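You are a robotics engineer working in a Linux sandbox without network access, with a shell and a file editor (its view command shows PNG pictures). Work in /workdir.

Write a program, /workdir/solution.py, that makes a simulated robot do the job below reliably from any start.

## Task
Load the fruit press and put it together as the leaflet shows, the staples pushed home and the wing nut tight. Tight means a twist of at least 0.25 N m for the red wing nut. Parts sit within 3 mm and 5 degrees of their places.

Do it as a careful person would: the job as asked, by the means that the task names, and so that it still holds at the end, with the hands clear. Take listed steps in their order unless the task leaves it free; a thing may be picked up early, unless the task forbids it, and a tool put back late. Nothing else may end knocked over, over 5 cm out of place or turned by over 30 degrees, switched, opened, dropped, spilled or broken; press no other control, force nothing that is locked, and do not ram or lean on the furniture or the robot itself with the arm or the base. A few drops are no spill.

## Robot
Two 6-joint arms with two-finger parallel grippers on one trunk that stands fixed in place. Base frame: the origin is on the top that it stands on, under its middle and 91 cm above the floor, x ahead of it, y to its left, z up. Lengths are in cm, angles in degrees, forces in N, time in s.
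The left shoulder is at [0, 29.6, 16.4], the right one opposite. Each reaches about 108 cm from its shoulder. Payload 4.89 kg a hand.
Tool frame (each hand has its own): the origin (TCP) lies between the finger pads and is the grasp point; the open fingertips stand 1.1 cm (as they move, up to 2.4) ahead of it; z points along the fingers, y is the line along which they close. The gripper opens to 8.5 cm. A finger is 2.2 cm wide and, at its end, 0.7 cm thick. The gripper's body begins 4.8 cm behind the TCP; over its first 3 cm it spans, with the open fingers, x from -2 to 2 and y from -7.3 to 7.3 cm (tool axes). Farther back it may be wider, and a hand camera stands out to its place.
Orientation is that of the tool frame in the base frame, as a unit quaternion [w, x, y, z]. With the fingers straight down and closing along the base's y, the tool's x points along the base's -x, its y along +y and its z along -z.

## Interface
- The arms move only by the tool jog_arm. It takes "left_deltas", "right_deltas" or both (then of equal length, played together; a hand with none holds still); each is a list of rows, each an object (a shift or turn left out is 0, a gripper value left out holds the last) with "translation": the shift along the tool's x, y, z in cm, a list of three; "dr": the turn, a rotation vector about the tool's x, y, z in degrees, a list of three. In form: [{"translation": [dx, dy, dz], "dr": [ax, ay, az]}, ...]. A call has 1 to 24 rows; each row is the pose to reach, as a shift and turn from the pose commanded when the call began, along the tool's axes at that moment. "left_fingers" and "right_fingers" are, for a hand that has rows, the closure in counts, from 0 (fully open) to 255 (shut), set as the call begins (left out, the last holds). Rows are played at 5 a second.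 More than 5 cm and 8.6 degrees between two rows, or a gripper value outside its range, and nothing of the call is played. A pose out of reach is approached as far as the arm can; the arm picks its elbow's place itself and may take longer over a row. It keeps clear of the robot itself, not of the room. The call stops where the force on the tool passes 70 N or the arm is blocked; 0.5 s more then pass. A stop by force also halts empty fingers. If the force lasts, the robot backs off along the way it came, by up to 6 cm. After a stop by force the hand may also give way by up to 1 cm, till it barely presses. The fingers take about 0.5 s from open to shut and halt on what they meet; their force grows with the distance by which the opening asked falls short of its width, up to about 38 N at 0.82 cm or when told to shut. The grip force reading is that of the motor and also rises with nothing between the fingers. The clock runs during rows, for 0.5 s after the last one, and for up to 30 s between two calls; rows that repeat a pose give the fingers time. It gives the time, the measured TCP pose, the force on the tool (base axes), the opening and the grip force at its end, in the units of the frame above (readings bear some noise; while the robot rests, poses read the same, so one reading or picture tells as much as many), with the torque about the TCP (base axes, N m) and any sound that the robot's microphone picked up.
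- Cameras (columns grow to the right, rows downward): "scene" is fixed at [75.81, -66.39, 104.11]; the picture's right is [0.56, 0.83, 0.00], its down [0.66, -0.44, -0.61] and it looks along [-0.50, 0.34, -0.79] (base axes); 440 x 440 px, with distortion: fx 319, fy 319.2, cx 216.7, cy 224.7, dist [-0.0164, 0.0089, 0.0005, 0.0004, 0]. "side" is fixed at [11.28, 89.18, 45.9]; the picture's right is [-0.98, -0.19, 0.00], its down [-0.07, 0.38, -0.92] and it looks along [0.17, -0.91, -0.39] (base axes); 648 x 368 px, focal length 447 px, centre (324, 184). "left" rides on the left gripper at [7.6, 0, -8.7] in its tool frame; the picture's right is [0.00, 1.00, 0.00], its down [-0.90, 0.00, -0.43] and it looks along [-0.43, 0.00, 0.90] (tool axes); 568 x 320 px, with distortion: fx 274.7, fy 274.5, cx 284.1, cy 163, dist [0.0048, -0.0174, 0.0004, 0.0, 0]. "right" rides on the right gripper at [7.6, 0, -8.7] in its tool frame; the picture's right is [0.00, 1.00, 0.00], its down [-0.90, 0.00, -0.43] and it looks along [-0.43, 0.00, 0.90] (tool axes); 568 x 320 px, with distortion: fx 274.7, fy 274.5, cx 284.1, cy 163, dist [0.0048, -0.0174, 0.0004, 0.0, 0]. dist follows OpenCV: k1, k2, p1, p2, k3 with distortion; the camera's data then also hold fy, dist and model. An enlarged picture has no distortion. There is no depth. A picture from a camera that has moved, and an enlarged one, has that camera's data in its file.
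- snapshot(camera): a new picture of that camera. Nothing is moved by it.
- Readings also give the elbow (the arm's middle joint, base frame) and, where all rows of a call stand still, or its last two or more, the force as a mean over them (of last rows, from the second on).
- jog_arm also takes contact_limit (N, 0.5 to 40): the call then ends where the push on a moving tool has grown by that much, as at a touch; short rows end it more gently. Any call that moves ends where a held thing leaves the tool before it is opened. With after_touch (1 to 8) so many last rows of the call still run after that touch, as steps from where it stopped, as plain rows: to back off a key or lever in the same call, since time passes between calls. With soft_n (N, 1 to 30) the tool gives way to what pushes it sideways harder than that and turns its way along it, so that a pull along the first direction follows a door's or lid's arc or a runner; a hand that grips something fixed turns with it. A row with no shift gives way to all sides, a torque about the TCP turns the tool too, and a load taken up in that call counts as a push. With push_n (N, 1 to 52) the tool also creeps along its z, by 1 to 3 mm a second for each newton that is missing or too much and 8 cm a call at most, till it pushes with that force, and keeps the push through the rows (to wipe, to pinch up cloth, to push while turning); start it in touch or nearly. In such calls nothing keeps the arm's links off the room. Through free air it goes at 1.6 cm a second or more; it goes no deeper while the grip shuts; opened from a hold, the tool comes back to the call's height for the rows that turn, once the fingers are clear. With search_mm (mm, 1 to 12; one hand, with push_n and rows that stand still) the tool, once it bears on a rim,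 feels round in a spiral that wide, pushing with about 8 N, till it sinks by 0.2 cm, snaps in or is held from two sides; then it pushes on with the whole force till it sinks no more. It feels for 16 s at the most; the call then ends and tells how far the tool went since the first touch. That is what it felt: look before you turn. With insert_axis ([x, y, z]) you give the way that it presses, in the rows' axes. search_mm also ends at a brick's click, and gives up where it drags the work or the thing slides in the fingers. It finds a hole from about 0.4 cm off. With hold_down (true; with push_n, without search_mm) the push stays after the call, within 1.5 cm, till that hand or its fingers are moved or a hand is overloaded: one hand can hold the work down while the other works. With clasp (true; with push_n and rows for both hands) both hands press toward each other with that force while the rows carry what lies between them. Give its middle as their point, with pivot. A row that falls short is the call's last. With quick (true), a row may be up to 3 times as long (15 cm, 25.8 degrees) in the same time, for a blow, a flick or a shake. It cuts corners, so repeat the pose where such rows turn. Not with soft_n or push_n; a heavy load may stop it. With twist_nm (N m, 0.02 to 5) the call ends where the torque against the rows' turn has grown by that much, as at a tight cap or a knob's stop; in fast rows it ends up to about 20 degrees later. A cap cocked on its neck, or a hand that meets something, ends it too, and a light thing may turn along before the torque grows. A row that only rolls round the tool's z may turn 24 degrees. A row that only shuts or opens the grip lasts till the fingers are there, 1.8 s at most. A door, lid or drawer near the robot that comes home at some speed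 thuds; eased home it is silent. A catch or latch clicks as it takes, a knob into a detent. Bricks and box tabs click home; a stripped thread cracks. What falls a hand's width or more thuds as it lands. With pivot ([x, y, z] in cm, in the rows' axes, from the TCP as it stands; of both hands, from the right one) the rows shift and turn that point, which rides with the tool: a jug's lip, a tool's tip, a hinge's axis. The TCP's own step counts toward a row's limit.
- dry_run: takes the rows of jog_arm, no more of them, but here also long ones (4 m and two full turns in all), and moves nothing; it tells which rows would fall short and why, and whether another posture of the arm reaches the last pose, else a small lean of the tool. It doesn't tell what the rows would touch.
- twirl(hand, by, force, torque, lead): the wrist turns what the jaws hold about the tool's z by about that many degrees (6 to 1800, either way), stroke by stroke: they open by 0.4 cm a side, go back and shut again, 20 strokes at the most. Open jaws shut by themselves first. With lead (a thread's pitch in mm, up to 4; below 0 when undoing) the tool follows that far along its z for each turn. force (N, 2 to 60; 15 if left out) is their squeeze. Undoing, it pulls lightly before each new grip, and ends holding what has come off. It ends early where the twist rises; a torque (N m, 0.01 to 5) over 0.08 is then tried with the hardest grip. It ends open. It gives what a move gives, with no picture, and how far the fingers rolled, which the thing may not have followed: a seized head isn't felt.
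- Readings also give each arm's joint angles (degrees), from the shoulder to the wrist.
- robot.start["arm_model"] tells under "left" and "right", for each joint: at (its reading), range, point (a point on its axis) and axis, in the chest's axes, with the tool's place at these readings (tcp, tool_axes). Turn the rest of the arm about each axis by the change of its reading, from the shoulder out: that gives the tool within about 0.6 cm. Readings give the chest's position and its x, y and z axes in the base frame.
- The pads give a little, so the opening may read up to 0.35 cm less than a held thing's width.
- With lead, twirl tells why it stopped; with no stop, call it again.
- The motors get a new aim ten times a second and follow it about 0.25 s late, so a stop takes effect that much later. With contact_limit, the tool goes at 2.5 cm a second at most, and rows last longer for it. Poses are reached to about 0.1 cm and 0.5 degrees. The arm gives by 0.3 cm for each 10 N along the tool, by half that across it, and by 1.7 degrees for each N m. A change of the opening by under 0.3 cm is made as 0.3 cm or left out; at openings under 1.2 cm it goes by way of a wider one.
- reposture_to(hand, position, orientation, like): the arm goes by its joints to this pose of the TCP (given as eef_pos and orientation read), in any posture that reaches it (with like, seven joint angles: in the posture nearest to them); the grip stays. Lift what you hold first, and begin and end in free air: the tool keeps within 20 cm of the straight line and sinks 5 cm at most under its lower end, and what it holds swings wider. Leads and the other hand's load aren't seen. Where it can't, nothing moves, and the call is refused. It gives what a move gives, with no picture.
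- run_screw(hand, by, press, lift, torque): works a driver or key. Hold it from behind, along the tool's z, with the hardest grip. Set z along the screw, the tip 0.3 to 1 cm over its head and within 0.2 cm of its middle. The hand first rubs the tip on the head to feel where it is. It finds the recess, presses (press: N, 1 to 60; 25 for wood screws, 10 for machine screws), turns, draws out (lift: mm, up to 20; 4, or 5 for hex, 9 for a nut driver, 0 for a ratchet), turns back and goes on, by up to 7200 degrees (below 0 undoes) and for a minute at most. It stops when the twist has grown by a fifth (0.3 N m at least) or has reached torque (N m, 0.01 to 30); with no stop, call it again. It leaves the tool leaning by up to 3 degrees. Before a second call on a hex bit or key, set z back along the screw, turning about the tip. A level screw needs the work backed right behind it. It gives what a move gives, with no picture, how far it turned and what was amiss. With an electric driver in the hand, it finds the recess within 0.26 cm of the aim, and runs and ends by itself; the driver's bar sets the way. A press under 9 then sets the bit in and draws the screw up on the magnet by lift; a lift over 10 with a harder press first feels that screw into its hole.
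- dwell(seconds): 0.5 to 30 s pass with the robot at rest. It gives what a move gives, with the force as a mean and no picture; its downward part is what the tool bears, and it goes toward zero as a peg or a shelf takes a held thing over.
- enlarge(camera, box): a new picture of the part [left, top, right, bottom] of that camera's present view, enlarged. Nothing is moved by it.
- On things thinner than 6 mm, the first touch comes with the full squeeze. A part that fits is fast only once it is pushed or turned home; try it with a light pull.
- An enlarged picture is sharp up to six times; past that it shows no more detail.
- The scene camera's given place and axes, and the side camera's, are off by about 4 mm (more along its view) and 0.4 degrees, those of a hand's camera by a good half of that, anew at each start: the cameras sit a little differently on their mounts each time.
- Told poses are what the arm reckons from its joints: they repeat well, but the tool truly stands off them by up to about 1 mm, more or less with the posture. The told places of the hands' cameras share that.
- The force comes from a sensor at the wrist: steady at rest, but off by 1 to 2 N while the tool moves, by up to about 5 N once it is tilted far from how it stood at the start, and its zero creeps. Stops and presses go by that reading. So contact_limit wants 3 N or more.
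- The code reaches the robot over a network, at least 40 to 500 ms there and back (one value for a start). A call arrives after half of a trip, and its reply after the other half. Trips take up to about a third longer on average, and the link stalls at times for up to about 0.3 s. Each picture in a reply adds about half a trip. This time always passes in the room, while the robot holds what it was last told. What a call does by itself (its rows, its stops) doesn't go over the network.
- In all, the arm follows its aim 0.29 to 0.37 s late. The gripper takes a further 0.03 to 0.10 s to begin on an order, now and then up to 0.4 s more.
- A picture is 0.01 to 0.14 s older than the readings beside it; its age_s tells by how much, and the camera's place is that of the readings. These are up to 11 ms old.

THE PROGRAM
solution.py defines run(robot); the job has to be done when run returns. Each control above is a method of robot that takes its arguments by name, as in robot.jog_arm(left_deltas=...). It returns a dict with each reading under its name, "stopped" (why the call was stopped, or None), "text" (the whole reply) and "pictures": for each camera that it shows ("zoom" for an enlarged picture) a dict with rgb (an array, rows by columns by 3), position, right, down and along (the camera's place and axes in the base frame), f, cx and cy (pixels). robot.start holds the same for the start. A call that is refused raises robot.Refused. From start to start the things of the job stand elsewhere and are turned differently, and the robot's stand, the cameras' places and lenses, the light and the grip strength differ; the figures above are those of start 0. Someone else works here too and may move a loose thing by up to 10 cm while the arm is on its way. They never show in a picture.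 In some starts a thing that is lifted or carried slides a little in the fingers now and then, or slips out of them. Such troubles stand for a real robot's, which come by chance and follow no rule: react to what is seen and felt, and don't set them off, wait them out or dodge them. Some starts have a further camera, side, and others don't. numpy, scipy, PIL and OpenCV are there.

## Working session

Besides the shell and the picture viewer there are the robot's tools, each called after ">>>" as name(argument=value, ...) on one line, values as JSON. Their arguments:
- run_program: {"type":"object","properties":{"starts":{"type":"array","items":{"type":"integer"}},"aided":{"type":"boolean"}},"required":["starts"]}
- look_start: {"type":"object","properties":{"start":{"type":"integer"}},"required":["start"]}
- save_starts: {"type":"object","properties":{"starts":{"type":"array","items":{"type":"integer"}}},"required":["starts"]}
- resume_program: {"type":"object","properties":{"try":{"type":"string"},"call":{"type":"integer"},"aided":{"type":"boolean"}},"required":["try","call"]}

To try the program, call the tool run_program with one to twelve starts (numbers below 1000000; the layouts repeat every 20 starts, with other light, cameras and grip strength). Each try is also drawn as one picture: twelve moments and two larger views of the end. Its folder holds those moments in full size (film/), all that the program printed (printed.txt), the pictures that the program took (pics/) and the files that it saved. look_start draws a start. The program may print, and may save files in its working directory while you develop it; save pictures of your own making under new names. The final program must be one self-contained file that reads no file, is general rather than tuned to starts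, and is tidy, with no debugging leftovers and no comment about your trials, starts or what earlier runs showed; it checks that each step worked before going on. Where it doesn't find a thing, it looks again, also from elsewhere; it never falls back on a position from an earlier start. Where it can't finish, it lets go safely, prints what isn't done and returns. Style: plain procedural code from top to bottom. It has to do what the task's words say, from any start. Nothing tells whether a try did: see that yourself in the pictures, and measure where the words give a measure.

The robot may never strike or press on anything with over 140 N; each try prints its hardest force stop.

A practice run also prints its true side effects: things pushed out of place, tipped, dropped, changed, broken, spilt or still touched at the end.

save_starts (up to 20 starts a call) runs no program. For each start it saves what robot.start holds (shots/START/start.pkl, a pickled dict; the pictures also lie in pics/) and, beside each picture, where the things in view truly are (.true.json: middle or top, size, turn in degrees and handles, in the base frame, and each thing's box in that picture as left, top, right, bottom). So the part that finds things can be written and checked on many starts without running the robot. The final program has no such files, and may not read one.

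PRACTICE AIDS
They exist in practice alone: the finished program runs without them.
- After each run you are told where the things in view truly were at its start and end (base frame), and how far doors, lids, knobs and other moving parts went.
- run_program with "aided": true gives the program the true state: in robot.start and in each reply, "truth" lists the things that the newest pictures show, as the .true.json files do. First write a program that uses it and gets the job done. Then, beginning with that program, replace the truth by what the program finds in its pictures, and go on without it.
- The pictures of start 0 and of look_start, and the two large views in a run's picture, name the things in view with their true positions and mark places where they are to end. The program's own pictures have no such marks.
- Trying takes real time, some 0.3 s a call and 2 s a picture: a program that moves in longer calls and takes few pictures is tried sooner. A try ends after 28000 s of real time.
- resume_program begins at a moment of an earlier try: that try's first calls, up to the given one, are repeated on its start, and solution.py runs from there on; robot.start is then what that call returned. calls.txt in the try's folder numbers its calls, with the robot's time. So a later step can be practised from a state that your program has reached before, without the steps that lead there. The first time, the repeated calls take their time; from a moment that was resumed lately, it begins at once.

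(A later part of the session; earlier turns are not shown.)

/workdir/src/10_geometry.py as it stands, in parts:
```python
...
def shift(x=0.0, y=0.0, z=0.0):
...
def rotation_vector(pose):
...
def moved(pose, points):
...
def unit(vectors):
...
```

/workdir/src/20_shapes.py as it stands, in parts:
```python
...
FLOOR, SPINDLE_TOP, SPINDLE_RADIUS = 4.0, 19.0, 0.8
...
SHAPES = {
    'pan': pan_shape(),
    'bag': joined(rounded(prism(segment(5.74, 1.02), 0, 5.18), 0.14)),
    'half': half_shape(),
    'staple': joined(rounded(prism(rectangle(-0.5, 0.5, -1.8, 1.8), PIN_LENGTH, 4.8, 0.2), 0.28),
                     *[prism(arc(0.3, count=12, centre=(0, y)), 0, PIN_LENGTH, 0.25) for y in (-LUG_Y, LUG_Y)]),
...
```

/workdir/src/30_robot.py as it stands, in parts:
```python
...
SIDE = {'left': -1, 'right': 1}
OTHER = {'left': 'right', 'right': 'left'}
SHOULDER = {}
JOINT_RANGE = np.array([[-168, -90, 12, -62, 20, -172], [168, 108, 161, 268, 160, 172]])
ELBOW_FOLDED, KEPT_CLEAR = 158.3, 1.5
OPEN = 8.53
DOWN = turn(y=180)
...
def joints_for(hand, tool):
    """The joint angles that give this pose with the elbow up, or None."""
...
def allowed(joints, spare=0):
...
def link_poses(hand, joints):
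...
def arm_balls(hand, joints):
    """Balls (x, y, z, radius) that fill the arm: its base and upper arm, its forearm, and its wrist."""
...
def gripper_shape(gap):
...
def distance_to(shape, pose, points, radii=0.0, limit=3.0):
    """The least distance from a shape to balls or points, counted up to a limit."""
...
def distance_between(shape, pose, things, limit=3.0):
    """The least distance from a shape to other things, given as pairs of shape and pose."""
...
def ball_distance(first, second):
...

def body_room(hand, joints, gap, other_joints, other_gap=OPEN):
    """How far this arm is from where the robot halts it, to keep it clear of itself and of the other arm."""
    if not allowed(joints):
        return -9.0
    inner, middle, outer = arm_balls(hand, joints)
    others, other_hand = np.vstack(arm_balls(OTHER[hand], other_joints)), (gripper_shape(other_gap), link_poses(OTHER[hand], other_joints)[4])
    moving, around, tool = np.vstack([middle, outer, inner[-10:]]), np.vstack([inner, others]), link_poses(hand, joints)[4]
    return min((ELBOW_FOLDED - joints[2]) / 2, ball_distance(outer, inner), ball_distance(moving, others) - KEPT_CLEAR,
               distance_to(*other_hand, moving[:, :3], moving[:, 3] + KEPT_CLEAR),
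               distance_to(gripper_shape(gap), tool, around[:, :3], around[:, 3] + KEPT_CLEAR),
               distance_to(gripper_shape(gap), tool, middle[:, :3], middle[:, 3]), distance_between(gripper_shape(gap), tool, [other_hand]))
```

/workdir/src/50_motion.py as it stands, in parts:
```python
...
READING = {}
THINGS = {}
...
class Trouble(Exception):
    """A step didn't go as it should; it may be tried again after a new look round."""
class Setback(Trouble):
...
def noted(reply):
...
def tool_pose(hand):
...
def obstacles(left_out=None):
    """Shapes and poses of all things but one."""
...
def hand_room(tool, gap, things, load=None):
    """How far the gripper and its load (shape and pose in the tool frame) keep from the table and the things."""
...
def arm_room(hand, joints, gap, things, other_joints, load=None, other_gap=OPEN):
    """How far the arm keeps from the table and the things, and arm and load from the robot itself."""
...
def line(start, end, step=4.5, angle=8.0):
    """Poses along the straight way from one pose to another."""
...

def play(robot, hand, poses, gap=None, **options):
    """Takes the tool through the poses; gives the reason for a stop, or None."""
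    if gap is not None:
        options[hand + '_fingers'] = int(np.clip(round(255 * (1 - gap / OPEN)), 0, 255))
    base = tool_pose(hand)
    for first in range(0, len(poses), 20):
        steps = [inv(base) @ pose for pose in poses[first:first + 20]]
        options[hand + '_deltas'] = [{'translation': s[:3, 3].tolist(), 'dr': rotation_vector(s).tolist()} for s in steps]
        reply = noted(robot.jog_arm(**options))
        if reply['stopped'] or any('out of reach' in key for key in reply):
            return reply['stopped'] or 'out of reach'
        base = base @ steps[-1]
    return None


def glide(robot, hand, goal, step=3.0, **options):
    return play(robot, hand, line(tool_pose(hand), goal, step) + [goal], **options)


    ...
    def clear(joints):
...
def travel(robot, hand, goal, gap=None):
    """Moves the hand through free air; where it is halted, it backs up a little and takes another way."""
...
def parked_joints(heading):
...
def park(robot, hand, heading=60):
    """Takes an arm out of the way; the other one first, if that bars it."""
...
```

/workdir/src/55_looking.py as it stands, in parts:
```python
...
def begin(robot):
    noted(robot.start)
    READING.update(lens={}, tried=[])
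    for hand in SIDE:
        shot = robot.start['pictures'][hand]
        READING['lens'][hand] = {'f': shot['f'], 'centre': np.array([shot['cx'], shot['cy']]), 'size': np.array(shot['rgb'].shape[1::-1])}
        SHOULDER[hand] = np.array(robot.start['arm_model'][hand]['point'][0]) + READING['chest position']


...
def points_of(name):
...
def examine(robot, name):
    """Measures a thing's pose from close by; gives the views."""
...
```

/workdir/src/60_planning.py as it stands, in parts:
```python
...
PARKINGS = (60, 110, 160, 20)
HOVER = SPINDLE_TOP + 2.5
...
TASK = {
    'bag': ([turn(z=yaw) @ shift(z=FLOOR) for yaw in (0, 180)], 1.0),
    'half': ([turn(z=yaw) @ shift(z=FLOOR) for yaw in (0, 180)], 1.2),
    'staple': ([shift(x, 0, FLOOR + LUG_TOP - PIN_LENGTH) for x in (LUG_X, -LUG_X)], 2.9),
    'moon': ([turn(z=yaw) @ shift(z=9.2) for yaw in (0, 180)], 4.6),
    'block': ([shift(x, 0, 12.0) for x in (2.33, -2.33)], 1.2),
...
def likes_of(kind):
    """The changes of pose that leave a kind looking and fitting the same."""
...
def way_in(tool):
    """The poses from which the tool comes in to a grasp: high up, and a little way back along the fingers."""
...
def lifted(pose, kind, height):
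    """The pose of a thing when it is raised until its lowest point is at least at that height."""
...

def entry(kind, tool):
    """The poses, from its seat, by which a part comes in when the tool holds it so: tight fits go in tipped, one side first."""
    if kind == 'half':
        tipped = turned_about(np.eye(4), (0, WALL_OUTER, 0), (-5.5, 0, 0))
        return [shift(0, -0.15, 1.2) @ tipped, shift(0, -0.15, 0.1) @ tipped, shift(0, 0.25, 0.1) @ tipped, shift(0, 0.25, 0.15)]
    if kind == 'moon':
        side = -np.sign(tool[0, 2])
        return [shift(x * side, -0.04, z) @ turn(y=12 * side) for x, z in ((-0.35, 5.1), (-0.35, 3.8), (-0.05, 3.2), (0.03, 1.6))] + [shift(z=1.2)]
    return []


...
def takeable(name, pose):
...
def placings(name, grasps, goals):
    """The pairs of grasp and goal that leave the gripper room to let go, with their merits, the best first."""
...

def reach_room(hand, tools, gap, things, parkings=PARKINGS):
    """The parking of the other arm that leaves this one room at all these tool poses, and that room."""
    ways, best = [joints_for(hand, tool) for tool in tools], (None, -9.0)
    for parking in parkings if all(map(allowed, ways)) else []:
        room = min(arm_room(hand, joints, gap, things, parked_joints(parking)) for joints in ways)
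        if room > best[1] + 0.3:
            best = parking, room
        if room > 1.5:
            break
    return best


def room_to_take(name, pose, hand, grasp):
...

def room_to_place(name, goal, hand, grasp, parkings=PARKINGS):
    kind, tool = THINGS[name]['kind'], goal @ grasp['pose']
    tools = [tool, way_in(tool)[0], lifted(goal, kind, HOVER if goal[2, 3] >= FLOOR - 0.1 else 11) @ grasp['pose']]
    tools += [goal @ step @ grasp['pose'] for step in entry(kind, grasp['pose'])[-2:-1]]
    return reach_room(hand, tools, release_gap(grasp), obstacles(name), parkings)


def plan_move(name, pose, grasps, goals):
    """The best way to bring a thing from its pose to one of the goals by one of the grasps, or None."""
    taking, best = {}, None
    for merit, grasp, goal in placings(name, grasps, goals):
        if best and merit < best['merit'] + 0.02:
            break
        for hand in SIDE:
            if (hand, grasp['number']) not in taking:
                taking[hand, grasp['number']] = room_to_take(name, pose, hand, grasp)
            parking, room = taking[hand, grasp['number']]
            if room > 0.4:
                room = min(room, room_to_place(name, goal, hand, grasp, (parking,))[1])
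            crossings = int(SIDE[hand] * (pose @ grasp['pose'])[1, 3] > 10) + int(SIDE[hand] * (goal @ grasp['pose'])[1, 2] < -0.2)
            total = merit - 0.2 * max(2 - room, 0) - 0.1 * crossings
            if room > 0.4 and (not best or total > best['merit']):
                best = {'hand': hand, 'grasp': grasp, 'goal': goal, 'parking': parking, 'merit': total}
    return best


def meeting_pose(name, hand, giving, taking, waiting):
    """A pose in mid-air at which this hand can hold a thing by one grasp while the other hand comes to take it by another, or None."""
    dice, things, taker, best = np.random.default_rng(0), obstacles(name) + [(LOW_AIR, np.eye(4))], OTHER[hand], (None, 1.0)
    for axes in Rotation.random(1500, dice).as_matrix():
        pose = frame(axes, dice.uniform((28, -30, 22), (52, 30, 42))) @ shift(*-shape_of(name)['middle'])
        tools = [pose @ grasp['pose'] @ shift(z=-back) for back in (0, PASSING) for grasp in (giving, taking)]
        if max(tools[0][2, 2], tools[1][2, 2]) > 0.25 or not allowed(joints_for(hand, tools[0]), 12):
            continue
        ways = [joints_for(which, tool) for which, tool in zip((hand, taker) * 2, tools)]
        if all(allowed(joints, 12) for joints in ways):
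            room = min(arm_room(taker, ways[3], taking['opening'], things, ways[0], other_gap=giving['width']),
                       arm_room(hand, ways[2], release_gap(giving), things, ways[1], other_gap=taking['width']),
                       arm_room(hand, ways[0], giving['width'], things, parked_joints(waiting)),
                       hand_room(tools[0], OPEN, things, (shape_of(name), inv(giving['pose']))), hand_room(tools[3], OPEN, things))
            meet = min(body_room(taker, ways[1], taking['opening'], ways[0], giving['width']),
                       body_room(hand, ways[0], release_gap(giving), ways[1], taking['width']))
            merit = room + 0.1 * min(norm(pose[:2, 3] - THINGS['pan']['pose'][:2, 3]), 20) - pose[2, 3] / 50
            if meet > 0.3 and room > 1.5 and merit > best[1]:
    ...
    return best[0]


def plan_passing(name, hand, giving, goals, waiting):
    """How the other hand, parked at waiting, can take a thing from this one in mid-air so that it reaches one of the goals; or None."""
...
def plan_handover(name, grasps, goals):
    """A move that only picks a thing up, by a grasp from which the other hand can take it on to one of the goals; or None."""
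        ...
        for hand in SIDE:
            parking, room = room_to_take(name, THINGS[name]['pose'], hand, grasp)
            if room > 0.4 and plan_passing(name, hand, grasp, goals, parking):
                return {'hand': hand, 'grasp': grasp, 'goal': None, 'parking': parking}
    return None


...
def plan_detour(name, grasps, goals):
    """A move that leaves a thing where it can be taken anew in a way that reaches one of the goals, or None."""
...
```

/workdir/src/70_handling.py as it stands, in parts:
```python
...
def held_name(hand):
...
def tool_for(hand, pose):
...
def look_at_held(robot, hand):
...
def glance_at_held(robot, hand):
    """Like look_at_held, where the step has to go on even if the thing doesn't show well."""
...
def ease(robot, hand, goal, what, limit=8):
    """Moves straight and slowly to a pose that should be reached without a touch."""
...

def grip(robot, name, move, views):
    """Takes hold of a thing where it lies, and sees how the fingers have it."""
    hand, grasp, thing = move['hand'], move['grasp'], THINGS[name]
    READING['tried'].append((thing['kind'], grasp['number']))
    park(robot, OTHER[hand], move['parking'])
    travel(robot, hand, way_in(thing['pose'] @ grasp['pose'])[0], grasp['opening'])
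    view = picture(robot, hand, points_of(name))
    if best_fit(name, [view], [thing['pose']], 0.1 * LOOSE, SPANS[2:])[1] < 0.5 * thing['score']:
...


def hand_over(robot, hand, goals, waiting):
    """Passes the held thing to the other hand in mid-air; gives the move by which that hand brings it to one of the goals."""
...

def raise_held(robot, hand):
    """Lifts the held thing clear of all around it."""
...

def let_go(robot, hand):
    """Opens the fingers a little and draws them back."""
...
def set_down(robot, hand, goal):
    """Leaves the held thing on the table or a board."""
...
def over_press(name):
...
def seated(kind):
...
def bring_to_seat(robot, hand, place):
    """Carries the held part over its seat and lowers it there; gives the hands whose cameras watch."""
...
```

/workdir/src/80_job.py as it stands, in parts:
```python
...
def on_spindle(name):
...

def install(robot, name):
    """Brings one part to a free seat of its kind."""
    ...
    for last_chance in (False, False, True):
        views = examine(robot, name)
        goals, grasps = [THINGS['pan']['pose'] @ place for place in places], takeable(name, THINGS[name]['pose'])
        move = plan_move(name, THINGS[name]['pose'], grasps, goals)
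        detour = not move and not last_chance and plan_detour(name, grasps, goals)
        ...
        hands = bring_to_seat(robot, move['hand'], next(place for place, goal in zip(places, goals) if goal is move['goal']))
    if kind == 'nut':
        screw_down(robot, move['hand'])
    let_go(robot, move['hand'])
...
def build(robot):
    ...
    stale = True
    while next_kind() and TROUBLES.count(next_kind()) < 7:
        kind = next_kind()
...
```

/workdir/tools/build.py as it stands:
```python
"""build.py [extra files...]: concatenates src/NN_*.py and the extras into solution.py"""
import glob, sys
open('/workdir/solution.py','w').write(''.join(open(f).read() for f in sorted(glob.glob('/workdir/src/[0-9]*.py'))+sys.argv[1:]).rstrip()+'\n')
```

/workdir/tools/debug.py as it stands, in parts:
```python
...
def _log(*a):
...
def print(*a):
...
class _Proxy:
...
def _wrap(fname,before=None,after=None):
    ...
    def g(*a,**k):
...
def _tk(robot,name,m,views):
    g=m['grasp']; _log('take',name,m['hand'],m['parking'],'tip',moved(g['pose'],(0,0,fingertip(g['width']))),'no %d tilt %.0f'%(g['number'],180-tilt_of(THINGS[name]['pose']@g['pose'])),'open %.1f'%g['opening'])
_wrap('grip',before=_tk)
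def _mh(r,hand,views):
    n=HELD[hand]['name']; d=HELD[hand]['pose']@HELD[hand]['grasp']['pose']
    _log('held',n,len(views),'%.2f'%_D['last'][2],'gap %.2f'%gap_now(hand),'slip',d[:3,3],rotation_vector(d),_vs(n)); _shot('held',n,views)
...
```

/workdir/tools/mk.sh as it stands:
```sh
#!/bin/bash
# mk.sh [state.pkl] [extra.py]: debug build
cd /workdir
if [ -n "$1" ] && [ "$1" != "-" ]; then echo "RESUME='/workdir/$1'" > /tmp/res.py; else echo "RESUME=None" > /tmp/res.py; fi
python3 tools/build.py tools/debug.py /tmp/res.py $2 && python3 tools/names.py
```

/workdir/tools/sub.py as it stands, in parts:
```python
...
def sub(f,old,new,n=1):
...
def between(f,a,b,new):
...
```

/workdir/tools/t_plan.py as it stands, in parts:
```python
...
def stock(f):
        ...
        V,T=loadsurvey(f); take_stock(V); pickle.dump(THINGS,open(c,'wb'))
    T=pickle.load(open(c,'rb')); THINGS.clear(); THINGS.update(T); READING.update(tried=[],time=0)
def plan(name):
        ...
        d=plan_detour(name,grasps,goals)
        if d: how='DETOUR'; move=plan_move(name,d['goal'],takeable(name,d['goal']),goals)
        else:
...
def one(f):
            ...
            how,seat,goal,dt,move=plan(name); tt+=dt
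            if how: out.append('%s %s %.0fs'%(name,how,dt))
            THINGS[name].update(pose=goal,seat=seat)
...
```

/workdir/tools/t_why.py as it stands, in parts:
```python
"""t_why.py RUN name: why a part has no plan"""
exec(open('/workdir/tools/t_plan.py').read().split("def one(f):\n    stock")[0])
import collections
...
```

```bash
cd /workdir; cat > /tmp/e.py <<'E'
exec(open('/workdir/tools/sub.py').read())
between('30_robot.py',"def body_room(",None,'''def body_room(hand, joints, gap, other_joints, other_gap=OPEN):
    """How far this arm keeps from itself and from the other arm; negative where its joints don't allow it."""
    if not allowed(joints):
        return -9.0
    inner, middle, outer = arm_balls(hand, joints)
    others, other_hand = np.vstack(arm_balls(OTHER[hand], other_joints)), (gripper_shape(other_gap), link_poses(OTHER[hand], other_joints)[4])
    moving, around, tool = np.vstack([middle, outer, inner[-10:]]), np.vstack([inner, middle, others]), link_poses(hand, joints)[4]
    return min((ELBOW_FOLDED - joints[2]) / 2, ball_distance(outer, inner), ball_distance(moving, others) - 1,
               distance_to(*other_hand, moving[:, :3], moving[:, 3] + 1), distance_to(gripper_shape(gap), tool, around[:, :3], around[:, 3]),
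               distance_between(gripper_shape(gap), tool, [other_hand]))
''')
sub('30_robot.py',"ELBOW_FOLDED, KEPT_CLEAR = 158.3, 1.5\n","ELBOW_FOLDED = 158.3\n")
between('50_motion.py',"def play(","def glide(",'''def rows_for(base, poses):
    steps = [inv(base) @ pose for pose in poses]
    return [{'translation': step[:3, 3].tolist(), 'dr': rotation_vector(step).tolist()} for step in steps]


def in_reach(robot, hand, poses):
    return 'fall short' not in robot.dry_run(**{hand + '_deltas': rows_for(tool_pose(hand), poses)})['text']


def play(robot, hand, poses, gap=None, **options):
    """Takes the tool through the poses; gives the reason for a stop, or None."""
    if gap is not None:
        options[hand + '_fingers'] = int(np.clip(round(255 * (1 - gap / OPEN)), 0, 255))
    poses = [tool_pose(hand), *poses]
    for first in range(1, len(poses), 20):
        options[hand + '_deltas'] = rows_for(poses[first - 1], poses[first:first + 20])
        reply = noted(robot.jog_arm(**options))
        if reply['stopped'] or any('out of reach' in key for key in reply):
            return reply['stopped'] or 'out of reach'
    return None


''')
sub('60_planning.py','''def entry(kind, tool):''','''def way_up(kind, pose, slant):
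    """The poses through which a thing is lifted: a little straight up, then so far aside from the nearer arm's base."""
    away = min(((moved(pose, SHAPES[kind]['middle']) - point) * (1, 1, 0) for point in SHOULDER.values()), key=norm)
    return [shift(z=2) @ pose] + line(shift(z=2) @ pose, shift(*slant * unit(away)) @ lifted(pose, kind, 11), 3.5)


def entry(kind, tool):''')
between('60_planning.py',"def reach_room(","def room_to_place(",'''def reach_room(hand, tools, gap, things, parkings=PARKINGS, load=None):
    """The parking of the other arm that leaves this one room at all these tool poses, and that room."""
    ways, best = [joints_for(hand, tool) for tool in tools], (None, -9.0)
    for parking in parkings if all(map(allowed, ways)) else []:
        room = min(arm_room(hand, joints, gap, things, parked_joints(parking), load) for joints in ways)
        if room > best[1] + 0.3:
            best = parking, room
        if room > 1.5:
            break
    return best


def plan_taking(name, pose, hand, grasp):
    """How this hand takes a thing by a grasp and lifts it, and how much room the arm has for that."""
    kind, tool, things = THINGS[name]['kind'], pose @ grasp['pose'], obstacles(name)
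    load, best = (SHAPES[kind], inv(grasp['pose'])), (0, -9.0)
    parking, room = reach_room(hand, [tool, *way_in(tool)], grasp['opening'], things)
    for slant in (0, 4, 8) if room > 0.4 and (hand, grasp['number']) not in READING['barred'] else ():
        tools = [step @ grasp['pose'] for step in way_up(kind, pose, slant)[1:]]
        if not slant or min(hand_room(tool, grasp['width'], things, load) for tool in tools) > 0.6:
            lift = reach_room(hand, tools, grasp['width'], things, (parking,), load)[1]
            best = (slant, lift) if lift > best[1] + 0.2 else best
        if best[1] > 1.8 or pose[2, 3] > FLOOR:
            break
    return {'hand': hand, 'grasp': grasp, 'parking': parking, 'slant': best[0], 'room': min(room, best[1])}


''')
between('60_planning.py',"def plan_move(","def meeting_pose(",'''def plan_move(name, pose, grasps, goals):
    """The best way to bring a thing from its pose to one of the goals by one of the grasps, or None."""
    takings, best = {}, None
    for merit, grasp, goal in placings(name, grasps, goals):
        if best and merit < best['merit'] + 0.02:
            break
        for hand in SIDE:
            if (hand, grasp['number']) not in takings:
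                takings[hand, grasp['number']] = plan_taking(name, pose, hand, grasp)
            move = takings[hand, grasp['number']]
            room = move['room'] > 0.4 and min(move['room'], room_to_place(name, goal, hand, grasp, (move['parking'],))[1])
            crossings = int(SIDE[hand] * (pose @ grasp['pose'])[1, 3] > 10) + int(SIDE[hand] * (goal @ grasp['pose'])[1, 2] < -0.2)
            total = merit - 0.4 * max(2 - room, 0) - 0.1 * crossings
            if room > 0.4 and (not best or total > best['merit']):
                best = {**move, 'goal': goal, 'merit': total}
    return best


''')
sub('60_planning.py','''            parking, room = room_to_take(name, THINGS[name]['pose'], hand, grasp)
            if room > 0.4 and plan_passing(name, hand, grasp, goals, parking):
                return {'hand': hand, 'grasp': grasp, 'goal': None, 'parking': parking}
''','''            move = plan_taking(name, THINGS[name]['pose'], hand, grasp)
            if move['room'] > 0.4 and plan_passing(name, hand, grasp, goals, move['parking']):
                return {**move, 'goal': None}
''')
sub('55_looking.py',"READING.update(lens={}, tried=[])","READING.update(lens={}, tried=[], barred=[])")
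sub('70_handling.py','''def grip(robot, name, move, views):
    """Takes hold of a thing where it lies, and sees how the fingers have it."""
    hand, grasp, thing = move['hand'], move['grasp'], THINGS[name]
    READING['tried'].append((thing['kind'], grasp['number']))
    park(robot, OTHER[hand], move['parking'])
    travel(robot, hand, way_in(thing['pose'] @ grasp['pose'])[0], grasp['opening'])
    view =''','''def approach(robot, name, move):
    """Brings the hand above a thing; tells whether the arm can go on from there to take and lift it."""
    hand, grasp, thing = move['hand'], move['grasp'], THINGS[name]
    tool = thing['pose'] @ grasp['pose']
    park(robot, OTHER[hand], move['parking'])
    try:
        travel(robot, hand, way_in(tool)[0], grasp['opening'])
    except Trouble as trouble:
        print(trouble)
        return False
    lift = [pose @ grasp['pose'] for pose in way_up(thing['kind'], thing['pose'], move['slant'])]
    return in_reach(robot, hand, [way_in(tool)[1], tool @ shift(z=-2), tool @ shift(z=0.3), *lift])


def grip(robot, name, move, views):
    """Takes hold of a thing from above it, and sees how the fingers have it."""
    hand, grasp, thing = move['hand'], move['grasp'], THINGS[name]
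    READING['tried'].append((thing['kind'], grasp['number']))
    view =''')
between('70_handling.py',"def raise_held(","def let_go(",'''def raise_held(robot, hand, slant=0):
    """Lifts the held thing clear of all around it."""
    name = held_name(hand)
    kind, pose, height = THINGS[name]['kind'], THINGS[name]['pose'], HOVER if over_press(name) else 11
    THINGS[name].pop('seat', None)
    if points_of(name)[:, 2].min() < height - 0.5:
        way = way_up(kind, pose, slant)
        ease(robot, hand, tool_for(hand, way[0]), 'lifting the ' + name, 25)
        ease(robot, hand, tool_for(hand, lifted(pose, kind, HOVER) if height == HOVER else way[-1]), 'lifting the ' + name, 15)


''')
between('80_job.py',"def install(","    if kind == 'nut':\n        screw_down",'''def take(robot, name, goals, by_detour):
    """Takes hold of a thing in a way that leads to one of the goals; gives that move, and whether it is only a detour."""
    views, grasps = examine(robot, name), takeable(name, THINGS[name]['pose'])
    READING['barred'].clear()
    for _ in range(10):
        move = plan_move(name, THINGS[name]['pose'], grasps, goals)
        detour = not move and by_detour and plan_detour(name, grasps, goals)
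        move = move or detour or plan_handover(name, grasps, goals)
        if not move:
            break
        if approach(robot, name, move):
            grip(robot, name, move, views)
            return move, bool(detour)
        READING['barred'].append((move['hand'], move['grasp']['number']))
    raise Trouble('there is no way to take the %s' % name)


def install(robot, name):
    """Brings one part to a free seat of its kind."""
    kind = THINGS[name]['kind']
    taken = [THINGS[other]['seat'] for other in seated(kind)]
    places = [seat @ like for number, seat in enumerate(TASK[kind][0]) if number not in taken for like in likes_of(kind)]
    goals = [THINGS['pan']['pose'] @ place for place in places]
    for by_detour in (True, True, False):
        move, detour = take(robot, name, goals, by_detour)
        if not detour:
            break
        raise_held(robot, move['hand'], move['slant'])
        glance_at_held(robot, move['hand'])
        set_down(robot, move['hand'], move['goal'])
    hands = [move['hand']]
    if kind != 'nut' or not on_spindle(name):
        raise_held(robot, move['hand'], move['slant'])
        look_at_held(robot, move['hand'])
        if move['goal'] is None:
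            move = hand_over(robot, move['hand'], goals, move['parking'])
        hands = bring_to_seat(robot, move['hand'], next(place for place, goal in zip(places, goals) if goal is move['goal']))
''')
sub('80_job.py','''    views, grasps = examine(robot, name), takeable(name, THINGS[name]['pose'])
''','''    views = examine(robot, name)
    grasps = takeable(name, THINGS[name]['pose'])
''')
sub('tools/t_plan.py',"READING.update(tried=[],time=0)","READING.update(tried=[],barred=[],time=0)")
sub('tools/t_plan.py',"            if how: out.append","            if move and move.get('room',9)<1.8 or move and move.get('slant'): how+=' %s room %.1f slant %d'%(move['hand'][0],move['room'],move['slant'])\n            if how: out.append")
sub('tools/t_plan.py',"if d: how='DETOUR';","if d: how='DETOUR(%s room %.1f slant %d)'%(d['hand'][0],d['room'],d['slant']);")
sub('tools/debug.py',"'open %.1f'%g['opening'])","'open %.1f room %.1f slant %d'%(g['opening'],m['room'],m['slant']))")
sub('tools/debug.py',"_wrap('grip',before=_tk)","_wrap('grip',before=_tk)\n_wrap('approach',after=lambda r,robot,name,m:r or _log('barred',name,m['hand'],m['grasp']['number'],'room %.1f slant %d'%(m['room'],m['slant'])))\n_wrap('set_fingers',after=lambda r,robot,hand,gap:gap==0 and _log('closed %.2f'%r))")
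E
python3 /tmp/e.py; tools/mk.sh -; time python3 tools/t_plan.py x 011_start20 011_start26 012_start58 013_start45 013_start49 011_start24 013_start50 013_start47
```

```text
011_start20 42s moon 1 DETOUR(l room 0.8 slant 8) 16s | washer  r room 1.8 slant 0 7s
011_start24 31s block 1 HANDOVER 7s
011_start26 28s staple 2  l room 2.5 slant 4 1s
012_start58 28s moon 1  r room 2.0 slant 8 2s | nut  r room 1.8 slant 0 1s
013_start45 27s bag 1  l room 1.5 slant 4 1s | staple 1  r room 2.1 slant 4 1s | staple 2  l room 1.6 slant 4 0s | moon 2  r room 1.7 slant 8 1s
013_start47 26s moon 2  l room 3.0 slant 4 2s
013_start49 25s moon 2  r room 1.4 slant 8 2s
013_start50 30s staple 1  r room 2.3 slant 4 1s | block 2 HANDOVER 5s
real	2m6.491s
user	3m56.077s
sys	0m0.118s
```

```bash
cd /workdir; sed -i 's/TROUBLES.count(next_kind()) < 7/TROUBLES.count(next_kind()) < 9/' src/80_job.py; tools/mk.sh -
```

```text
(no output)
```

>>> run_program(starts=[44,70,46,40,38,59,45,34], aided=true)

```text
start 44: the program ran to its end; ended at 1321 s after 628 calls; force stops 0; side effects: none; picture: runs/016_start44/film.png
truly, at the start (base frame, cm): fruit press pan middle [36.5, -2.3, 9.5], turned -85.0 degrees; press basket half middle [51.9, 35.2, 4.3], turned 126.0 degrees; basket staple middle [23.1, 31.9, 4.0], turned -83.0 degrees; apple pulp bag middle [54.5, -34.3, 2.6], turned 76.0 degrees; half moon board middle [15.0, -7.3, 1.4], turned -47.0 degrees; pressing block middle [15.7, 32.8, 1.9], turned 44.0 degrees; press basket half middle [32.7, 28.5, 5.5], turned -83.0 degrees; basket staple middle [22.5, 36.8, 4.0], turned -83.0 degrees; apple pulp bag middle [32.6, -23.6, 3.8], turned -64.0 degrees; half moon board middle [15.2, -24.2, 2.0], turned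 158.0 degrees; pressing block middle [30.7, 45.2, 1.1], turned 103.0 degrees; pressure plate middle [44.4, -20.8, 2.4], turned -84.0 degrees; brass thrust washer middle [32.3, -40.8, 2.2], turned -91.0 degrees; red wing nut middle [32.5, -34.0, 2.7], turned -1.0 degrees; fruit press leaflet middle [64.3, 2.3, 13.3], turned -90.0 degrees; dark press board middle [34.0, -30.4, 1.6], turned -91.0 degrees
truly, at the end (base frame, cm): fruit press pan middle [36.5, -2.3, 9.5], turned -85.0 degrees; press basket half middle [41.3, -1.9, 8.3], turned -86.0 degrees; basket staple middle [37.1, 6.0, 11.7], turned -85.0 degrees; apple pulp bag middle [34.4, -2.5, 6.6], turned 95.0 degrees; half moon board middle [34.2, -2.2, 10.6], turned 95.0 degrees; pressing block middle [39.1, -5.0, 13.5], turned 95.0 degrees; press basket half middle [34.2, -2.4, 8.3], turned 95.0 degrees; basket staple middle [38.3, -10.3, 11.7], turned 94.0 degrees; apple pulp bag middle [41.0, -1.9, 6.6], turned -85.0 degrees; half moon board middle [41.1, -1.8, 10.6], turned -86.0 degrees; pressing block middle [37.5, 0.1, 13.2], turned -86.0 degrees; pressure plate middle [44.4, -20.8, 2.4], turned -84.0 degrees; brass thrust washer middle [32.3, -40.8, 2.2], turned -91.0 degrees; red wing nut middle [32.5, -34.0, 2.7], turned -1.0 degrees
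truly, parts that move: island near top drawer slides from 0 (shut) to 482 (open) mm: 0 at the start, 0 to 0 on the way, 0 at the end
[155] the bag 2 does not sit well
[513] the block 1 lies on another side than it seemed
[610] the block 2 has turned too far in the fingers
[611] there is no place to put the block 2 down
[612] there is no place to put the block 2 down
[613] there is no place to put the block 2 down
[614] there is no place to put the block 2 down
[615] there is no place to put the block 2 down
[616] there is no place to put the block 2 down
[617] there is no place to put the block 2 down
[618] there is no place to put the block 2 down
[619] there is no place to put the block 2 down
[628] not done: block, plate, washer, nut

start 70: the program ran to its end; ended at 1823 s after 758 calls; force stops 0; side effects: none; picture: runs/016_start70/film.png
truly, at the start (base frame, cm): fruit press pan middle [32.5, -1.7, 9.5], turned -92.0 degrees; press basket half middle [43.7, 33.5, 5.5], turned -81.0 degrees; basket staple middle [23.6, 34.7, 4.0], turned -81.0 degrees; apple pulp bag middle [44.7, -20.6, 3.8], turned -77.0 degrees; half moon board middle [33.3, -22.9, 2.6], turned -50.0 degrees; pressing block middle [32.5, 48.4, 1.1], turned 18.0 degrees; press basket half middle [33.3, 31.8, 5.5], turned -81.0 degrees; basket staple middle [22.8, 39.6, 4.0], turned -81.0 degrees; apple pulp bag middle [16.2, -20.7, 2.6], turned -153.0 degrees; half moon board middle [23.1, -41.1, 2.6], turned -114.0 degrees; pressing block middle [41.9, 20.1, 2.4], turned 89.0 degrees; pressure plate middle [42.7, -47.7, 1.9], turned -175.0 degrees; brass thrust washer middle [34.4, -41.8, 2.2], turned -91.0 degrees; red wing nut middle [34.5, -35.0, 2.7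], turned -1.0 degrees; fruit press leaflet middle [63.0, -1.5, 13.3], turned -90.0 degrees; dark press board middle [36.0, -31.4, 1.6], turned -91.0 degrees
truly, at the end (base frame, cm): fruit press pan middle [32.5, -1.7, 9.5], turned -92.0 degrees; press basket half middle [30.1, -1.6, 8.3], turned 88.0 degrees; basket staple middle [34.0, 6.4, 11.7], turned -92.0 degrees; apple pulp bag middle [30.4, -1.6, 6.6], turned 88.0 degrees; half moon board middle [33.3, -22.9, 2.6], turned -50.0 degrees; pressing block middle [32.5, 48.4, 1.1], turned 18.0 degrees; press basket half middle [37.3, -1.8, 8.3], turned -92.0 degrees; basket staple middle [22.7, 39.6, 4.0], turned -80.0 degrees; apple pulp bag middle [37.0, -1.8, 6.6], turned -92.0 degrees; half moon board middle [23.1, -41.1, 2.6], turned -114.0 degrees; pressing block middle [41.9, 20.1, 2.4], turned 89.0 degrees; pressure plate middle [42.7, -47.7, 1.9], turned -175.0 degrees; brass thrust washer middle [34.4, -41.8, 2.2], turned -91.0 degrees; red wing nut middle [34.5, -35.0, 2.7], turned -1.0 degrees
[320] the right hand was stopped lifting the staple 2
[380] the left arm fell short
[432] the left arm fell short
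[487] the left arm fell short
[541] the left arm fell short
[592] the left arm fell short
[648] the left arm fell short
[703] the left arm fell short
[757] the left arm fell short
[758] not done: staple, moon, block, plate, washer, nut

start 46: the program ran to its end; ended at 1801 s after 872 calls; force stops 0; side effects: none; picture: runs/016_start46/film.png
truly, at the start (base frame, cm): fruit press pan middle [30.0, 3.5, 9.5], turned -90.0 degrees; press basket half middle [45.6, 40.4, 5.2], turned 143.0 degrees; basket staple middle [20.1, 39.1, 4.0], turned -86.0 degrees; apple pulp bag middle [41.1, -15.0, 3.8], turned 59.0 degrees; half moon board middle [19.8, -18.3, 2.6], turned 176.0 degrees; pressing block middle [26.5, 50.5, 1.2], turned 104.0 degrees; press basket half middle [29.4, 35.2, 5.5], turned -86.0 degrees; basket staple middle [19.7, 44.1, 4.0], turned -86.0 degrees; apple pulp bag middle [31.9, -19.5, 3.8], turned -90.0 degrees; half moon board middle [9.1, -29.1, 1.4], turned -176.0 degrees; pressing block middle [40.7, 22.6, 2.4], turned -165.0 degrees; pressure plate middle [48.6, -30.8, 1.8], turned 59.0 degrees; brass thrust washer middle [28.5, -36.9, 2.2], turned -90.0 degrees; red wing nut middle [28.5, -30.1, 2.7], turned 0.0 degrees; fruit press leaflet middle [59.2, 4.9, 13.3], turned -89.0 degrees; tulip bunch middle [96.1, 3.5, 21.7], turned -90.0 degrees
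truly, at the end (base frame, cm): fruit press pan middle [30.0, 3.5, 9.5], turned -90.0 degrees; press basket half middle [27.5, 3.6, 8.3], turned 89.0 degrees; basket staple middle [31.3, 11.7, 11.7], turned -90.0 degrees; apple pulp bag middle [34.6, 3.5, 6.6], turned -90.0 degrees; half moon board middle [27.8, 3.6, 10.6], turned 90.0 degrees; pressing block middle [31.2, 1.2, 13.2], turned -89.0 degrees; press basket half middle [34.8, 3.5, 8.3], turned -90.0 degrees; basket staple middle [31.0, -4.6, 11.7], turned 92.0 degrees; apple pulp bag middle [27.9, 3.5, 6.6], turned 90.0 degrees; half moon board middle [34.7, 3.6, 10.6], turned -90.0 degrees; pressing block middle [31.2, 5.8, 13.2], turned 91.0 degrees; pressure plate middle [31.2, 3.6, 15.6], turned 58.0 degrees; brass thrust washer middle [31.3, 3.5, 17.0], turned -180.0 degrees; red wing nut middle [31.2, 3.5, 18.7], turned -128.0 degrees
truly, parts that move: island near top drawer slides from 0 (shut) to 482 (open) mm: 0 at the start, 0 to 0 on the way, 0 at the end
[307] the left hand was stopped lifting the staple 2
[872] the press is put together

start 40: the program ran to its end; ended at 2884 s after 984 calls; force stops 0; side effects: none; picture: runs/016_start40/film.png
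truly, at the start (base frame, cm): fruit press pan middle [37.4, -0.8, 9.5], turned -88.0 degrees; press basket half middle [48.0, 35.0, 5.5], turned -88.0 degrees; basket staple middle [25.4, 31.3, 4.0], turned -93.0 degrees; apple pulp bag middle [36.4, -49.4, 2.6], turned -1.0 degrees; half moon board middle [18.0, -33.1, 2.2], turned -46.0 degrees; pressing block middle [37.9, 41.2, 2.0], turned 111.0 degrees; press basket half middle [34.3, 26.3, 5.5], turned -93.0 degrees; basket staple middle [25.7, 36.3, 4.0], turned -93.0 degrees; apple pulp bag middle [35.1, -20.6, 3.8], turned -112.0 degrees; half moon board middle [17.1, -9.6, 1.4], turned -68.0 degrees; pressing block middle [13.5, 15.1, 1.2], turned -93.0 degrees; pressure plate middle [23.1, -47.3, 2.0], turned -12.0 degrees; brass thrust washer middle [34.1, -42.0, 2.2], turned -89.0 degrees; red wing nut middle [34.0, -35.2, 2.7], turned 1.0 degrees; fruit press leaflet middle [62.2, -1.5, 13.3], turned -92.0 degrees; dark press board middle [35.5, -31.5, 1.6], turned -89.0 degrees
truly, at the end (base frame, cm): fruit press pan middle [37.4, -0.8, 9.5], turned -88.0 degrees; press basket half middle [42.2, -0.6, 8.3], turned -89.0 degrees; basket staple middle [38.8, -8.9, 11.7], turned -89.0 degrees; apple pulp bag middle [42.0, -0.7, 6.6], turned -88.0 degrees; half moon board middle [18.0, -33.1, 2.2], turned -46.0 degrees; pressing block middle [37.9, 41.2, 2.0], turned 111.0 degrees; press basket half middle [35.0, -0.9, 8.3], turned 91.0 degrees; basket staple middle [38.5, 7.3, 11.7], turned 91.0 degrees; apple pulp bag middle [35.3, -0.9, 6.6], turned 91.0 degrees; half moon board middle [42.2, -0.6, 10.6], turned -88.0 degrees; pressing block middle [13.5, 15.1, 1.2], turned -93.0 degrees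; pressure plate middle [23.1, -47.3, 2.0], turned -12.0 degrees; brass thrust washer middle [34.1, -42.0, 2.2], turned -89.0 degrees; red wing nut middle [34.0, -35.2, 2.7], turned 1.0 degrees
[387] there is no way to take the moon 1
[393] there is no clear way for the left arm
[549] there is no way to take the moon 1
[655] there is no way to take the moon 1
[760] there is no way to take the moon 1
[766] there is no clear way for the left arm
[861] there is no way to take the moon 1
[964] there is no way to take the moon 1
[970] there is no clear way for the left arm
[984] not done: moon, block, plate, washer, nut

start 38: the program ran to its end; ended at 1598 s after 789 calls; force stops 0; side effects: none; picture: runs/016_start38/film.png
truly, at the start (base frame, cm): fruit press pan middle [35.3, 2.1, 9.5], turned -90.0 degrees; press basket half middle [44.6, 31.1, 5.5], turned -124.0 degrees; basket staple middle [22.9, 33.0, 4.0], turned -90.0 degrees; apple pulp bag middle [44.8, -34.2, 3.8], turned 31.0 degrees; half moon board middle [19.4, -20.7, 2.6], turned 149.0 degrees; pressing block middle [18.0, 2.8, 1.2], turned -28.0 degrees; press basket half middle [32.1, 28.6, 5.5], turned -90.0 degrees; basket staple middle [22.9, 38.0, 4.0], turned -90.0 degrees; apple pulp bag middle [42.9, -20.2, 3.8], turned 142.0 degrees; half moon board middle [22.0, -45.4, 2.1], turned 117.0 degrees; pressing block middle [24.2, 22.4, 2.4], turned -175.0 degrees; pressure plate middle [46.9, -46.7, 1.8], turned -167.0 degrees; brass thrust washer middle [30.9, -39.3, 2.2], turned -93.0 degrees; red wing nut middle [31.2, -32.5, 2.7], turned -3.0 degrees; fruit press leaflet middle [61.8, -3.5, 13.3], turned -90.0 degrees; tulip bunch middle [101.1, -1.5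, 21.7], turned -90.0 degrees
truly, at the end (base frame, cm): fruit press pan middle [35.3, 2.1, 9.5], turned -90.0 degrees; press basket half middle [40.2, 2.1, 8.3], turned -90.0 degrees; basket staple middle [36.6, 10.3, 11.7], turned -90.0 degrees; apple pulp bag middle [39.9, 2.2, 6.6], turned -89.0 degrees; half moon board middle [40.1, 2.0, 10.6], turned -90.0 degrees; pressing block middle [36.6, 4.3, 13.2], turned 90.0 degrees; press basket half middle [33.0, 2.1, 8.3], turned 90.0 degrees; basket staple middle [36.6, -6.0, 11.7], turned -89.0 degrees; apple pulp bag middle [33.2, 2.1, 6.6], turned 90.0 degrees; half moon board middle [33.2, 2.1, 10.6], turned 90.0 degrees; pressing block middle [36.6, -0.1, 13.2], turned -90.0 degrees; pressure plate middle [36.6, 2.1, 15.6], turned 102.0 degrees; brass thrust washer middle [36.6, 2.1, 17.0], turned -152.0 degrees; red wing nut middle [36.6, 2.1, 18.7], turned -58.0 degrees
[789] the press is put together

start 59: the program ran to its end; ended at 1728 s after 857 calls; force stops 0; side effects: none; picture: runs/016_start59/film.png
truly, at the start (base frame, cm): fruit press pan middle [34.5, 4.7, 9.5], turned -87.0 degrees; press basket half middle [49.8, 36.1, 5.2], turned 173.0 degrees; basket staple middle [25.6, 40.2, 4.0], turned -89.0 degrees; apple pulp bag middle [45.7, -14.9, 3.8], turned 65.0 degrees; half moon board middle [14.7, 3.2, 1.4], turned 127.0 degrees; pressing block middle [35.6, 48.8, 2.4], turned 93.0 degrees; press basket half middle [34.7, 35.8, 5.5], turned -89.0 degrees; basket staple middle [25.5, 45.2, 4.0], turned -89.0 degrees; apple pulp bag middle [36.0, -17.3, 3.8], turned -98.0 degrees; half moon board middle [25.6, -16.1, 2.6], turned 25.0 degrees; pressing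 block middle [19.0, 35.8, 1.2], turned -174.0 degrees; pressure plate middle [18.2, -33.9, 2.4], turned -21.0 degrees; brass thrust washer middle [30.2, -34.0, 2.2], turned -98.0 degrees; red wing nut middle [31.1, -27.3, 2.7], turned -8.0 degrees; fruit press leaflet middle [63.5, 3.6, 13.3], turned -89.0 degrees; beech press board middle [35.6, 35.8, 1.9], turned -89.0 degrees
truly, at the end (base frame, cm): fruit press pan middle [34.5, 4.7, 9.5], turned -87.0 degrees; press basket half middle [39.3, 4.9, 8.3], turned -88.0 degrees; basket staple middle [35.4, 13.0, 11.7], turned -88.0 degrees; apple pulp bag middle [32.4, 4.6, 6.6], turned 93.0 degrees; half moon board middle [32.3, 4.6, 10.6], turned 93.0 degrees; pressing block middle [35.6, 7.1, 13.2], turned -86.0 degrees; press basket half middle [32.1, 4.7, 8.3], turned 93.0 degrees; basket staple middle [36.0, -3.3, 11.7], turned 93.0 degrees; apple pulp bag middle [39.1, 4.9, 6.6], turned -87.0 degrees; half moon board middle [39.1, 5.0, 10.6], turned -88.0 degrees; pressing block middle [35.9, 2.5, 13.2], turned -86.0 degrees; pressure plate middle [35.8, 4.8, 15.6], turned -67.0 degrees; brass thrust washer middle [35.7, 4.8, 17.0], turned 61.0 degrees; red wing nut middle [35.8, 4.7, 18.7], turned 125.0 degrees
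truly, parts that move: island near top drawer slides from 0 (shut) to 482 (open) mm: 0 at the start, 0 to 0 on the way, 0 at the end
[113] the right hand was stopped on its way to the bag 1
[857] the press is put together

start 45: the program ran to its end; ended at 1953 s after 850 calls; force stops 0; side effects: none; picture: runs/016_start45/film.png
truly, at the start (base frame, cm): fruit press pan middle [36.3, 3.9, 9.5], turned -82.0 degrees; press basket half middle [50.7, 42.3, 5.1], turned -9.0 degrees; basket staple middle [22.8, 38.6, 4.0], turned -84.0 degrees; apple pulp bag middle [43.0, -43.4, 2.6], turned -7.0 degrees; half moon board middle [31.7, -15.8, 2.6], turned -17.0 degrees; pressing block middle [45.6, 29.2, 2.4], turned -20.0 degrees; press basket half middle [32.3, 35.1, 5.5], turned -84.0 degrees; basket staple middle [22.3, 43.6, 4.0], turned -84.0 degrees; apple pulp bag middle [13.6, -28.4, 3.0], turned 128.0 degrees; half moon board middle [19.9, -41.1, 2.0], turned -6.0 degrees; pressing block middle [15.9, 5.8, 1.2], turned -146.0 degrees; pressure plate middle [48.9, -30.3, 2.2], turned 101.0 degrees; brass thrust washer middle [31.8, -35.5, 2.2], turned -90.0 degrees; red wing nut middle [31.8, -28.7, 2.7], turned 0.0 degrees; fruit press leaflet middle [63.2, 3.5, 13.3], turned -88.0 degrees; dark press board middle [33.4, -25.1, 1.6], turned -90.0 degrees
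truly, at the end (base frame, cm): fruit press pan middle [36.3, 3.9, 9.5], turned -83.0 degrees; press basket half middle [34.0, 3.6, 8.3], turned 97.0 degrees; basket staple middle [36.6, 12.1, 11.7], turned 98.0 degrees; apple pulp bag middle [40.9, 4.5, 6.6], turned -83.0 degrees; half moon board middle [41.0, 4.5, 10.6], turned -82.0 degrees; pressing block middle [37.2, 6.3, 13.2], turned 98.0 degrees; press basket half middle [41.1, 4.5, 8.3], turned -83.0 degrees; basket staple middle [38.5, -4.1, 11.7], turned 98.0 degrees; apple pulp bag middle [34.2, 3.6, 6.6], turned 98.0 degrees; half moon board middle [34.1, 3.4, 10.6], turned 98.0 degrees; pressing block middle [37.9, 1.7, 13.2], turned -81.0 degrees; pressure plate middle [37.6, 4.0, 15.6], turned 85.0 degrees; brass thrust washer middle [37.6, 4.0, 17.0], turned 96.0 degrees; red wing nut middle [37.6, 4.1, 18.7], turned -114.0 degrees
[654] the right arm fell short
[850] the press is put together

start 34: the program ran to its end; ended at 1638 s after 819 calls; force stops 0; side effects: none; picture: runs/016_start34/film.png
truly, at the start (base frame, cm): fruit press pan middle [34.5, -0.4, 9.5], turned -92.0 degrees; press basket half middle [47.9, 34.6, 5.5], turned -59.0 degrees; basket staple middle [26.0, 35.9, 4.0], turned -94.0 degrees; apple pulp bag middle [40.6, -25.1, 3.8], turned -78.0 degrees; half moon board middle [27.0, -24.4, 2.6], turned 143.0 degrees; pressing block middle [22.0, 29.0, 2.4], turned 167.0 degrees; press basket half middle [34.8, 30.7, 5.5], turned -94.0 degrees; basket staple middle [26.4, 40.8, 4.0], turned -94.0 degrees; apple pulp bag middle [13.3, -1.0, 2.6], turned -9.0 degrees; half moon board middle [21.8, -43.6, 2.6], turned 4.0 degrees; pressing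 block middle [35.7, 46.4, 2.0], turned 132.0 degrees; pressure plate middle [44.1, -40.4, 2.4], turned -148.0 degrees; brass thrust washer middle [32.6, -41.8, 2.2], turned -82.0 degrees; red wing nut middle [31.6, -35.1, 2.7], turned 8.0 degrees; dark press board middle [32.6, -31.3, 1.6], turned -82.0 degrees
truly, at the end (base frame, cm): fruit press pan middle [34.5, -0.4, 9.5], turned -92.0 degrees; press basket half middle [32.1, -0.3, 8.3], turned 87.0 degrees; basket staple middle [36.0, 7.7, 11.7], turned 90.0 degrees; apple pulp bag middle [39.1, -0.5, 6.6], turned -91.0 degrees; half moon board middle [32.3, -0.4, 10.6], turned 88.0 degrees; pressing block middle [35.7, -2.6, 13.2], turned -91.0 degrees; press basket half middle [39.2, -0.5, 8.3], turned -92.0 degrees; basket staple middle [35.3, -8.5, 11.7], turned -92.0 degrees; apple pulp bag middle [32.4, -0.3, 6.6], turned 89.0 degrees; half moon board middle [39.1, -0.4, 10.6], turned -92.0 degrees; pressing block middle [35.8, 2.0, 13.2], turned 88.0 degrees; pressure plate middle [35.8, -0.4, 15.6], turned 115.0 degrees; brass thrust washer middle [35.8, -0.4, 17.0], turned 156.0 degrees; red wing nut middle [35.7, -0.4, 18.7], turned 28.0 degrees
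truly, parts that move: island near top drawer slides from 0 (shut) to 482 (open) mm: 0 at the start, 0 to 0 on the way, 0 at the end
[629] the nut is not where it was seen
[819] the press is put together
```

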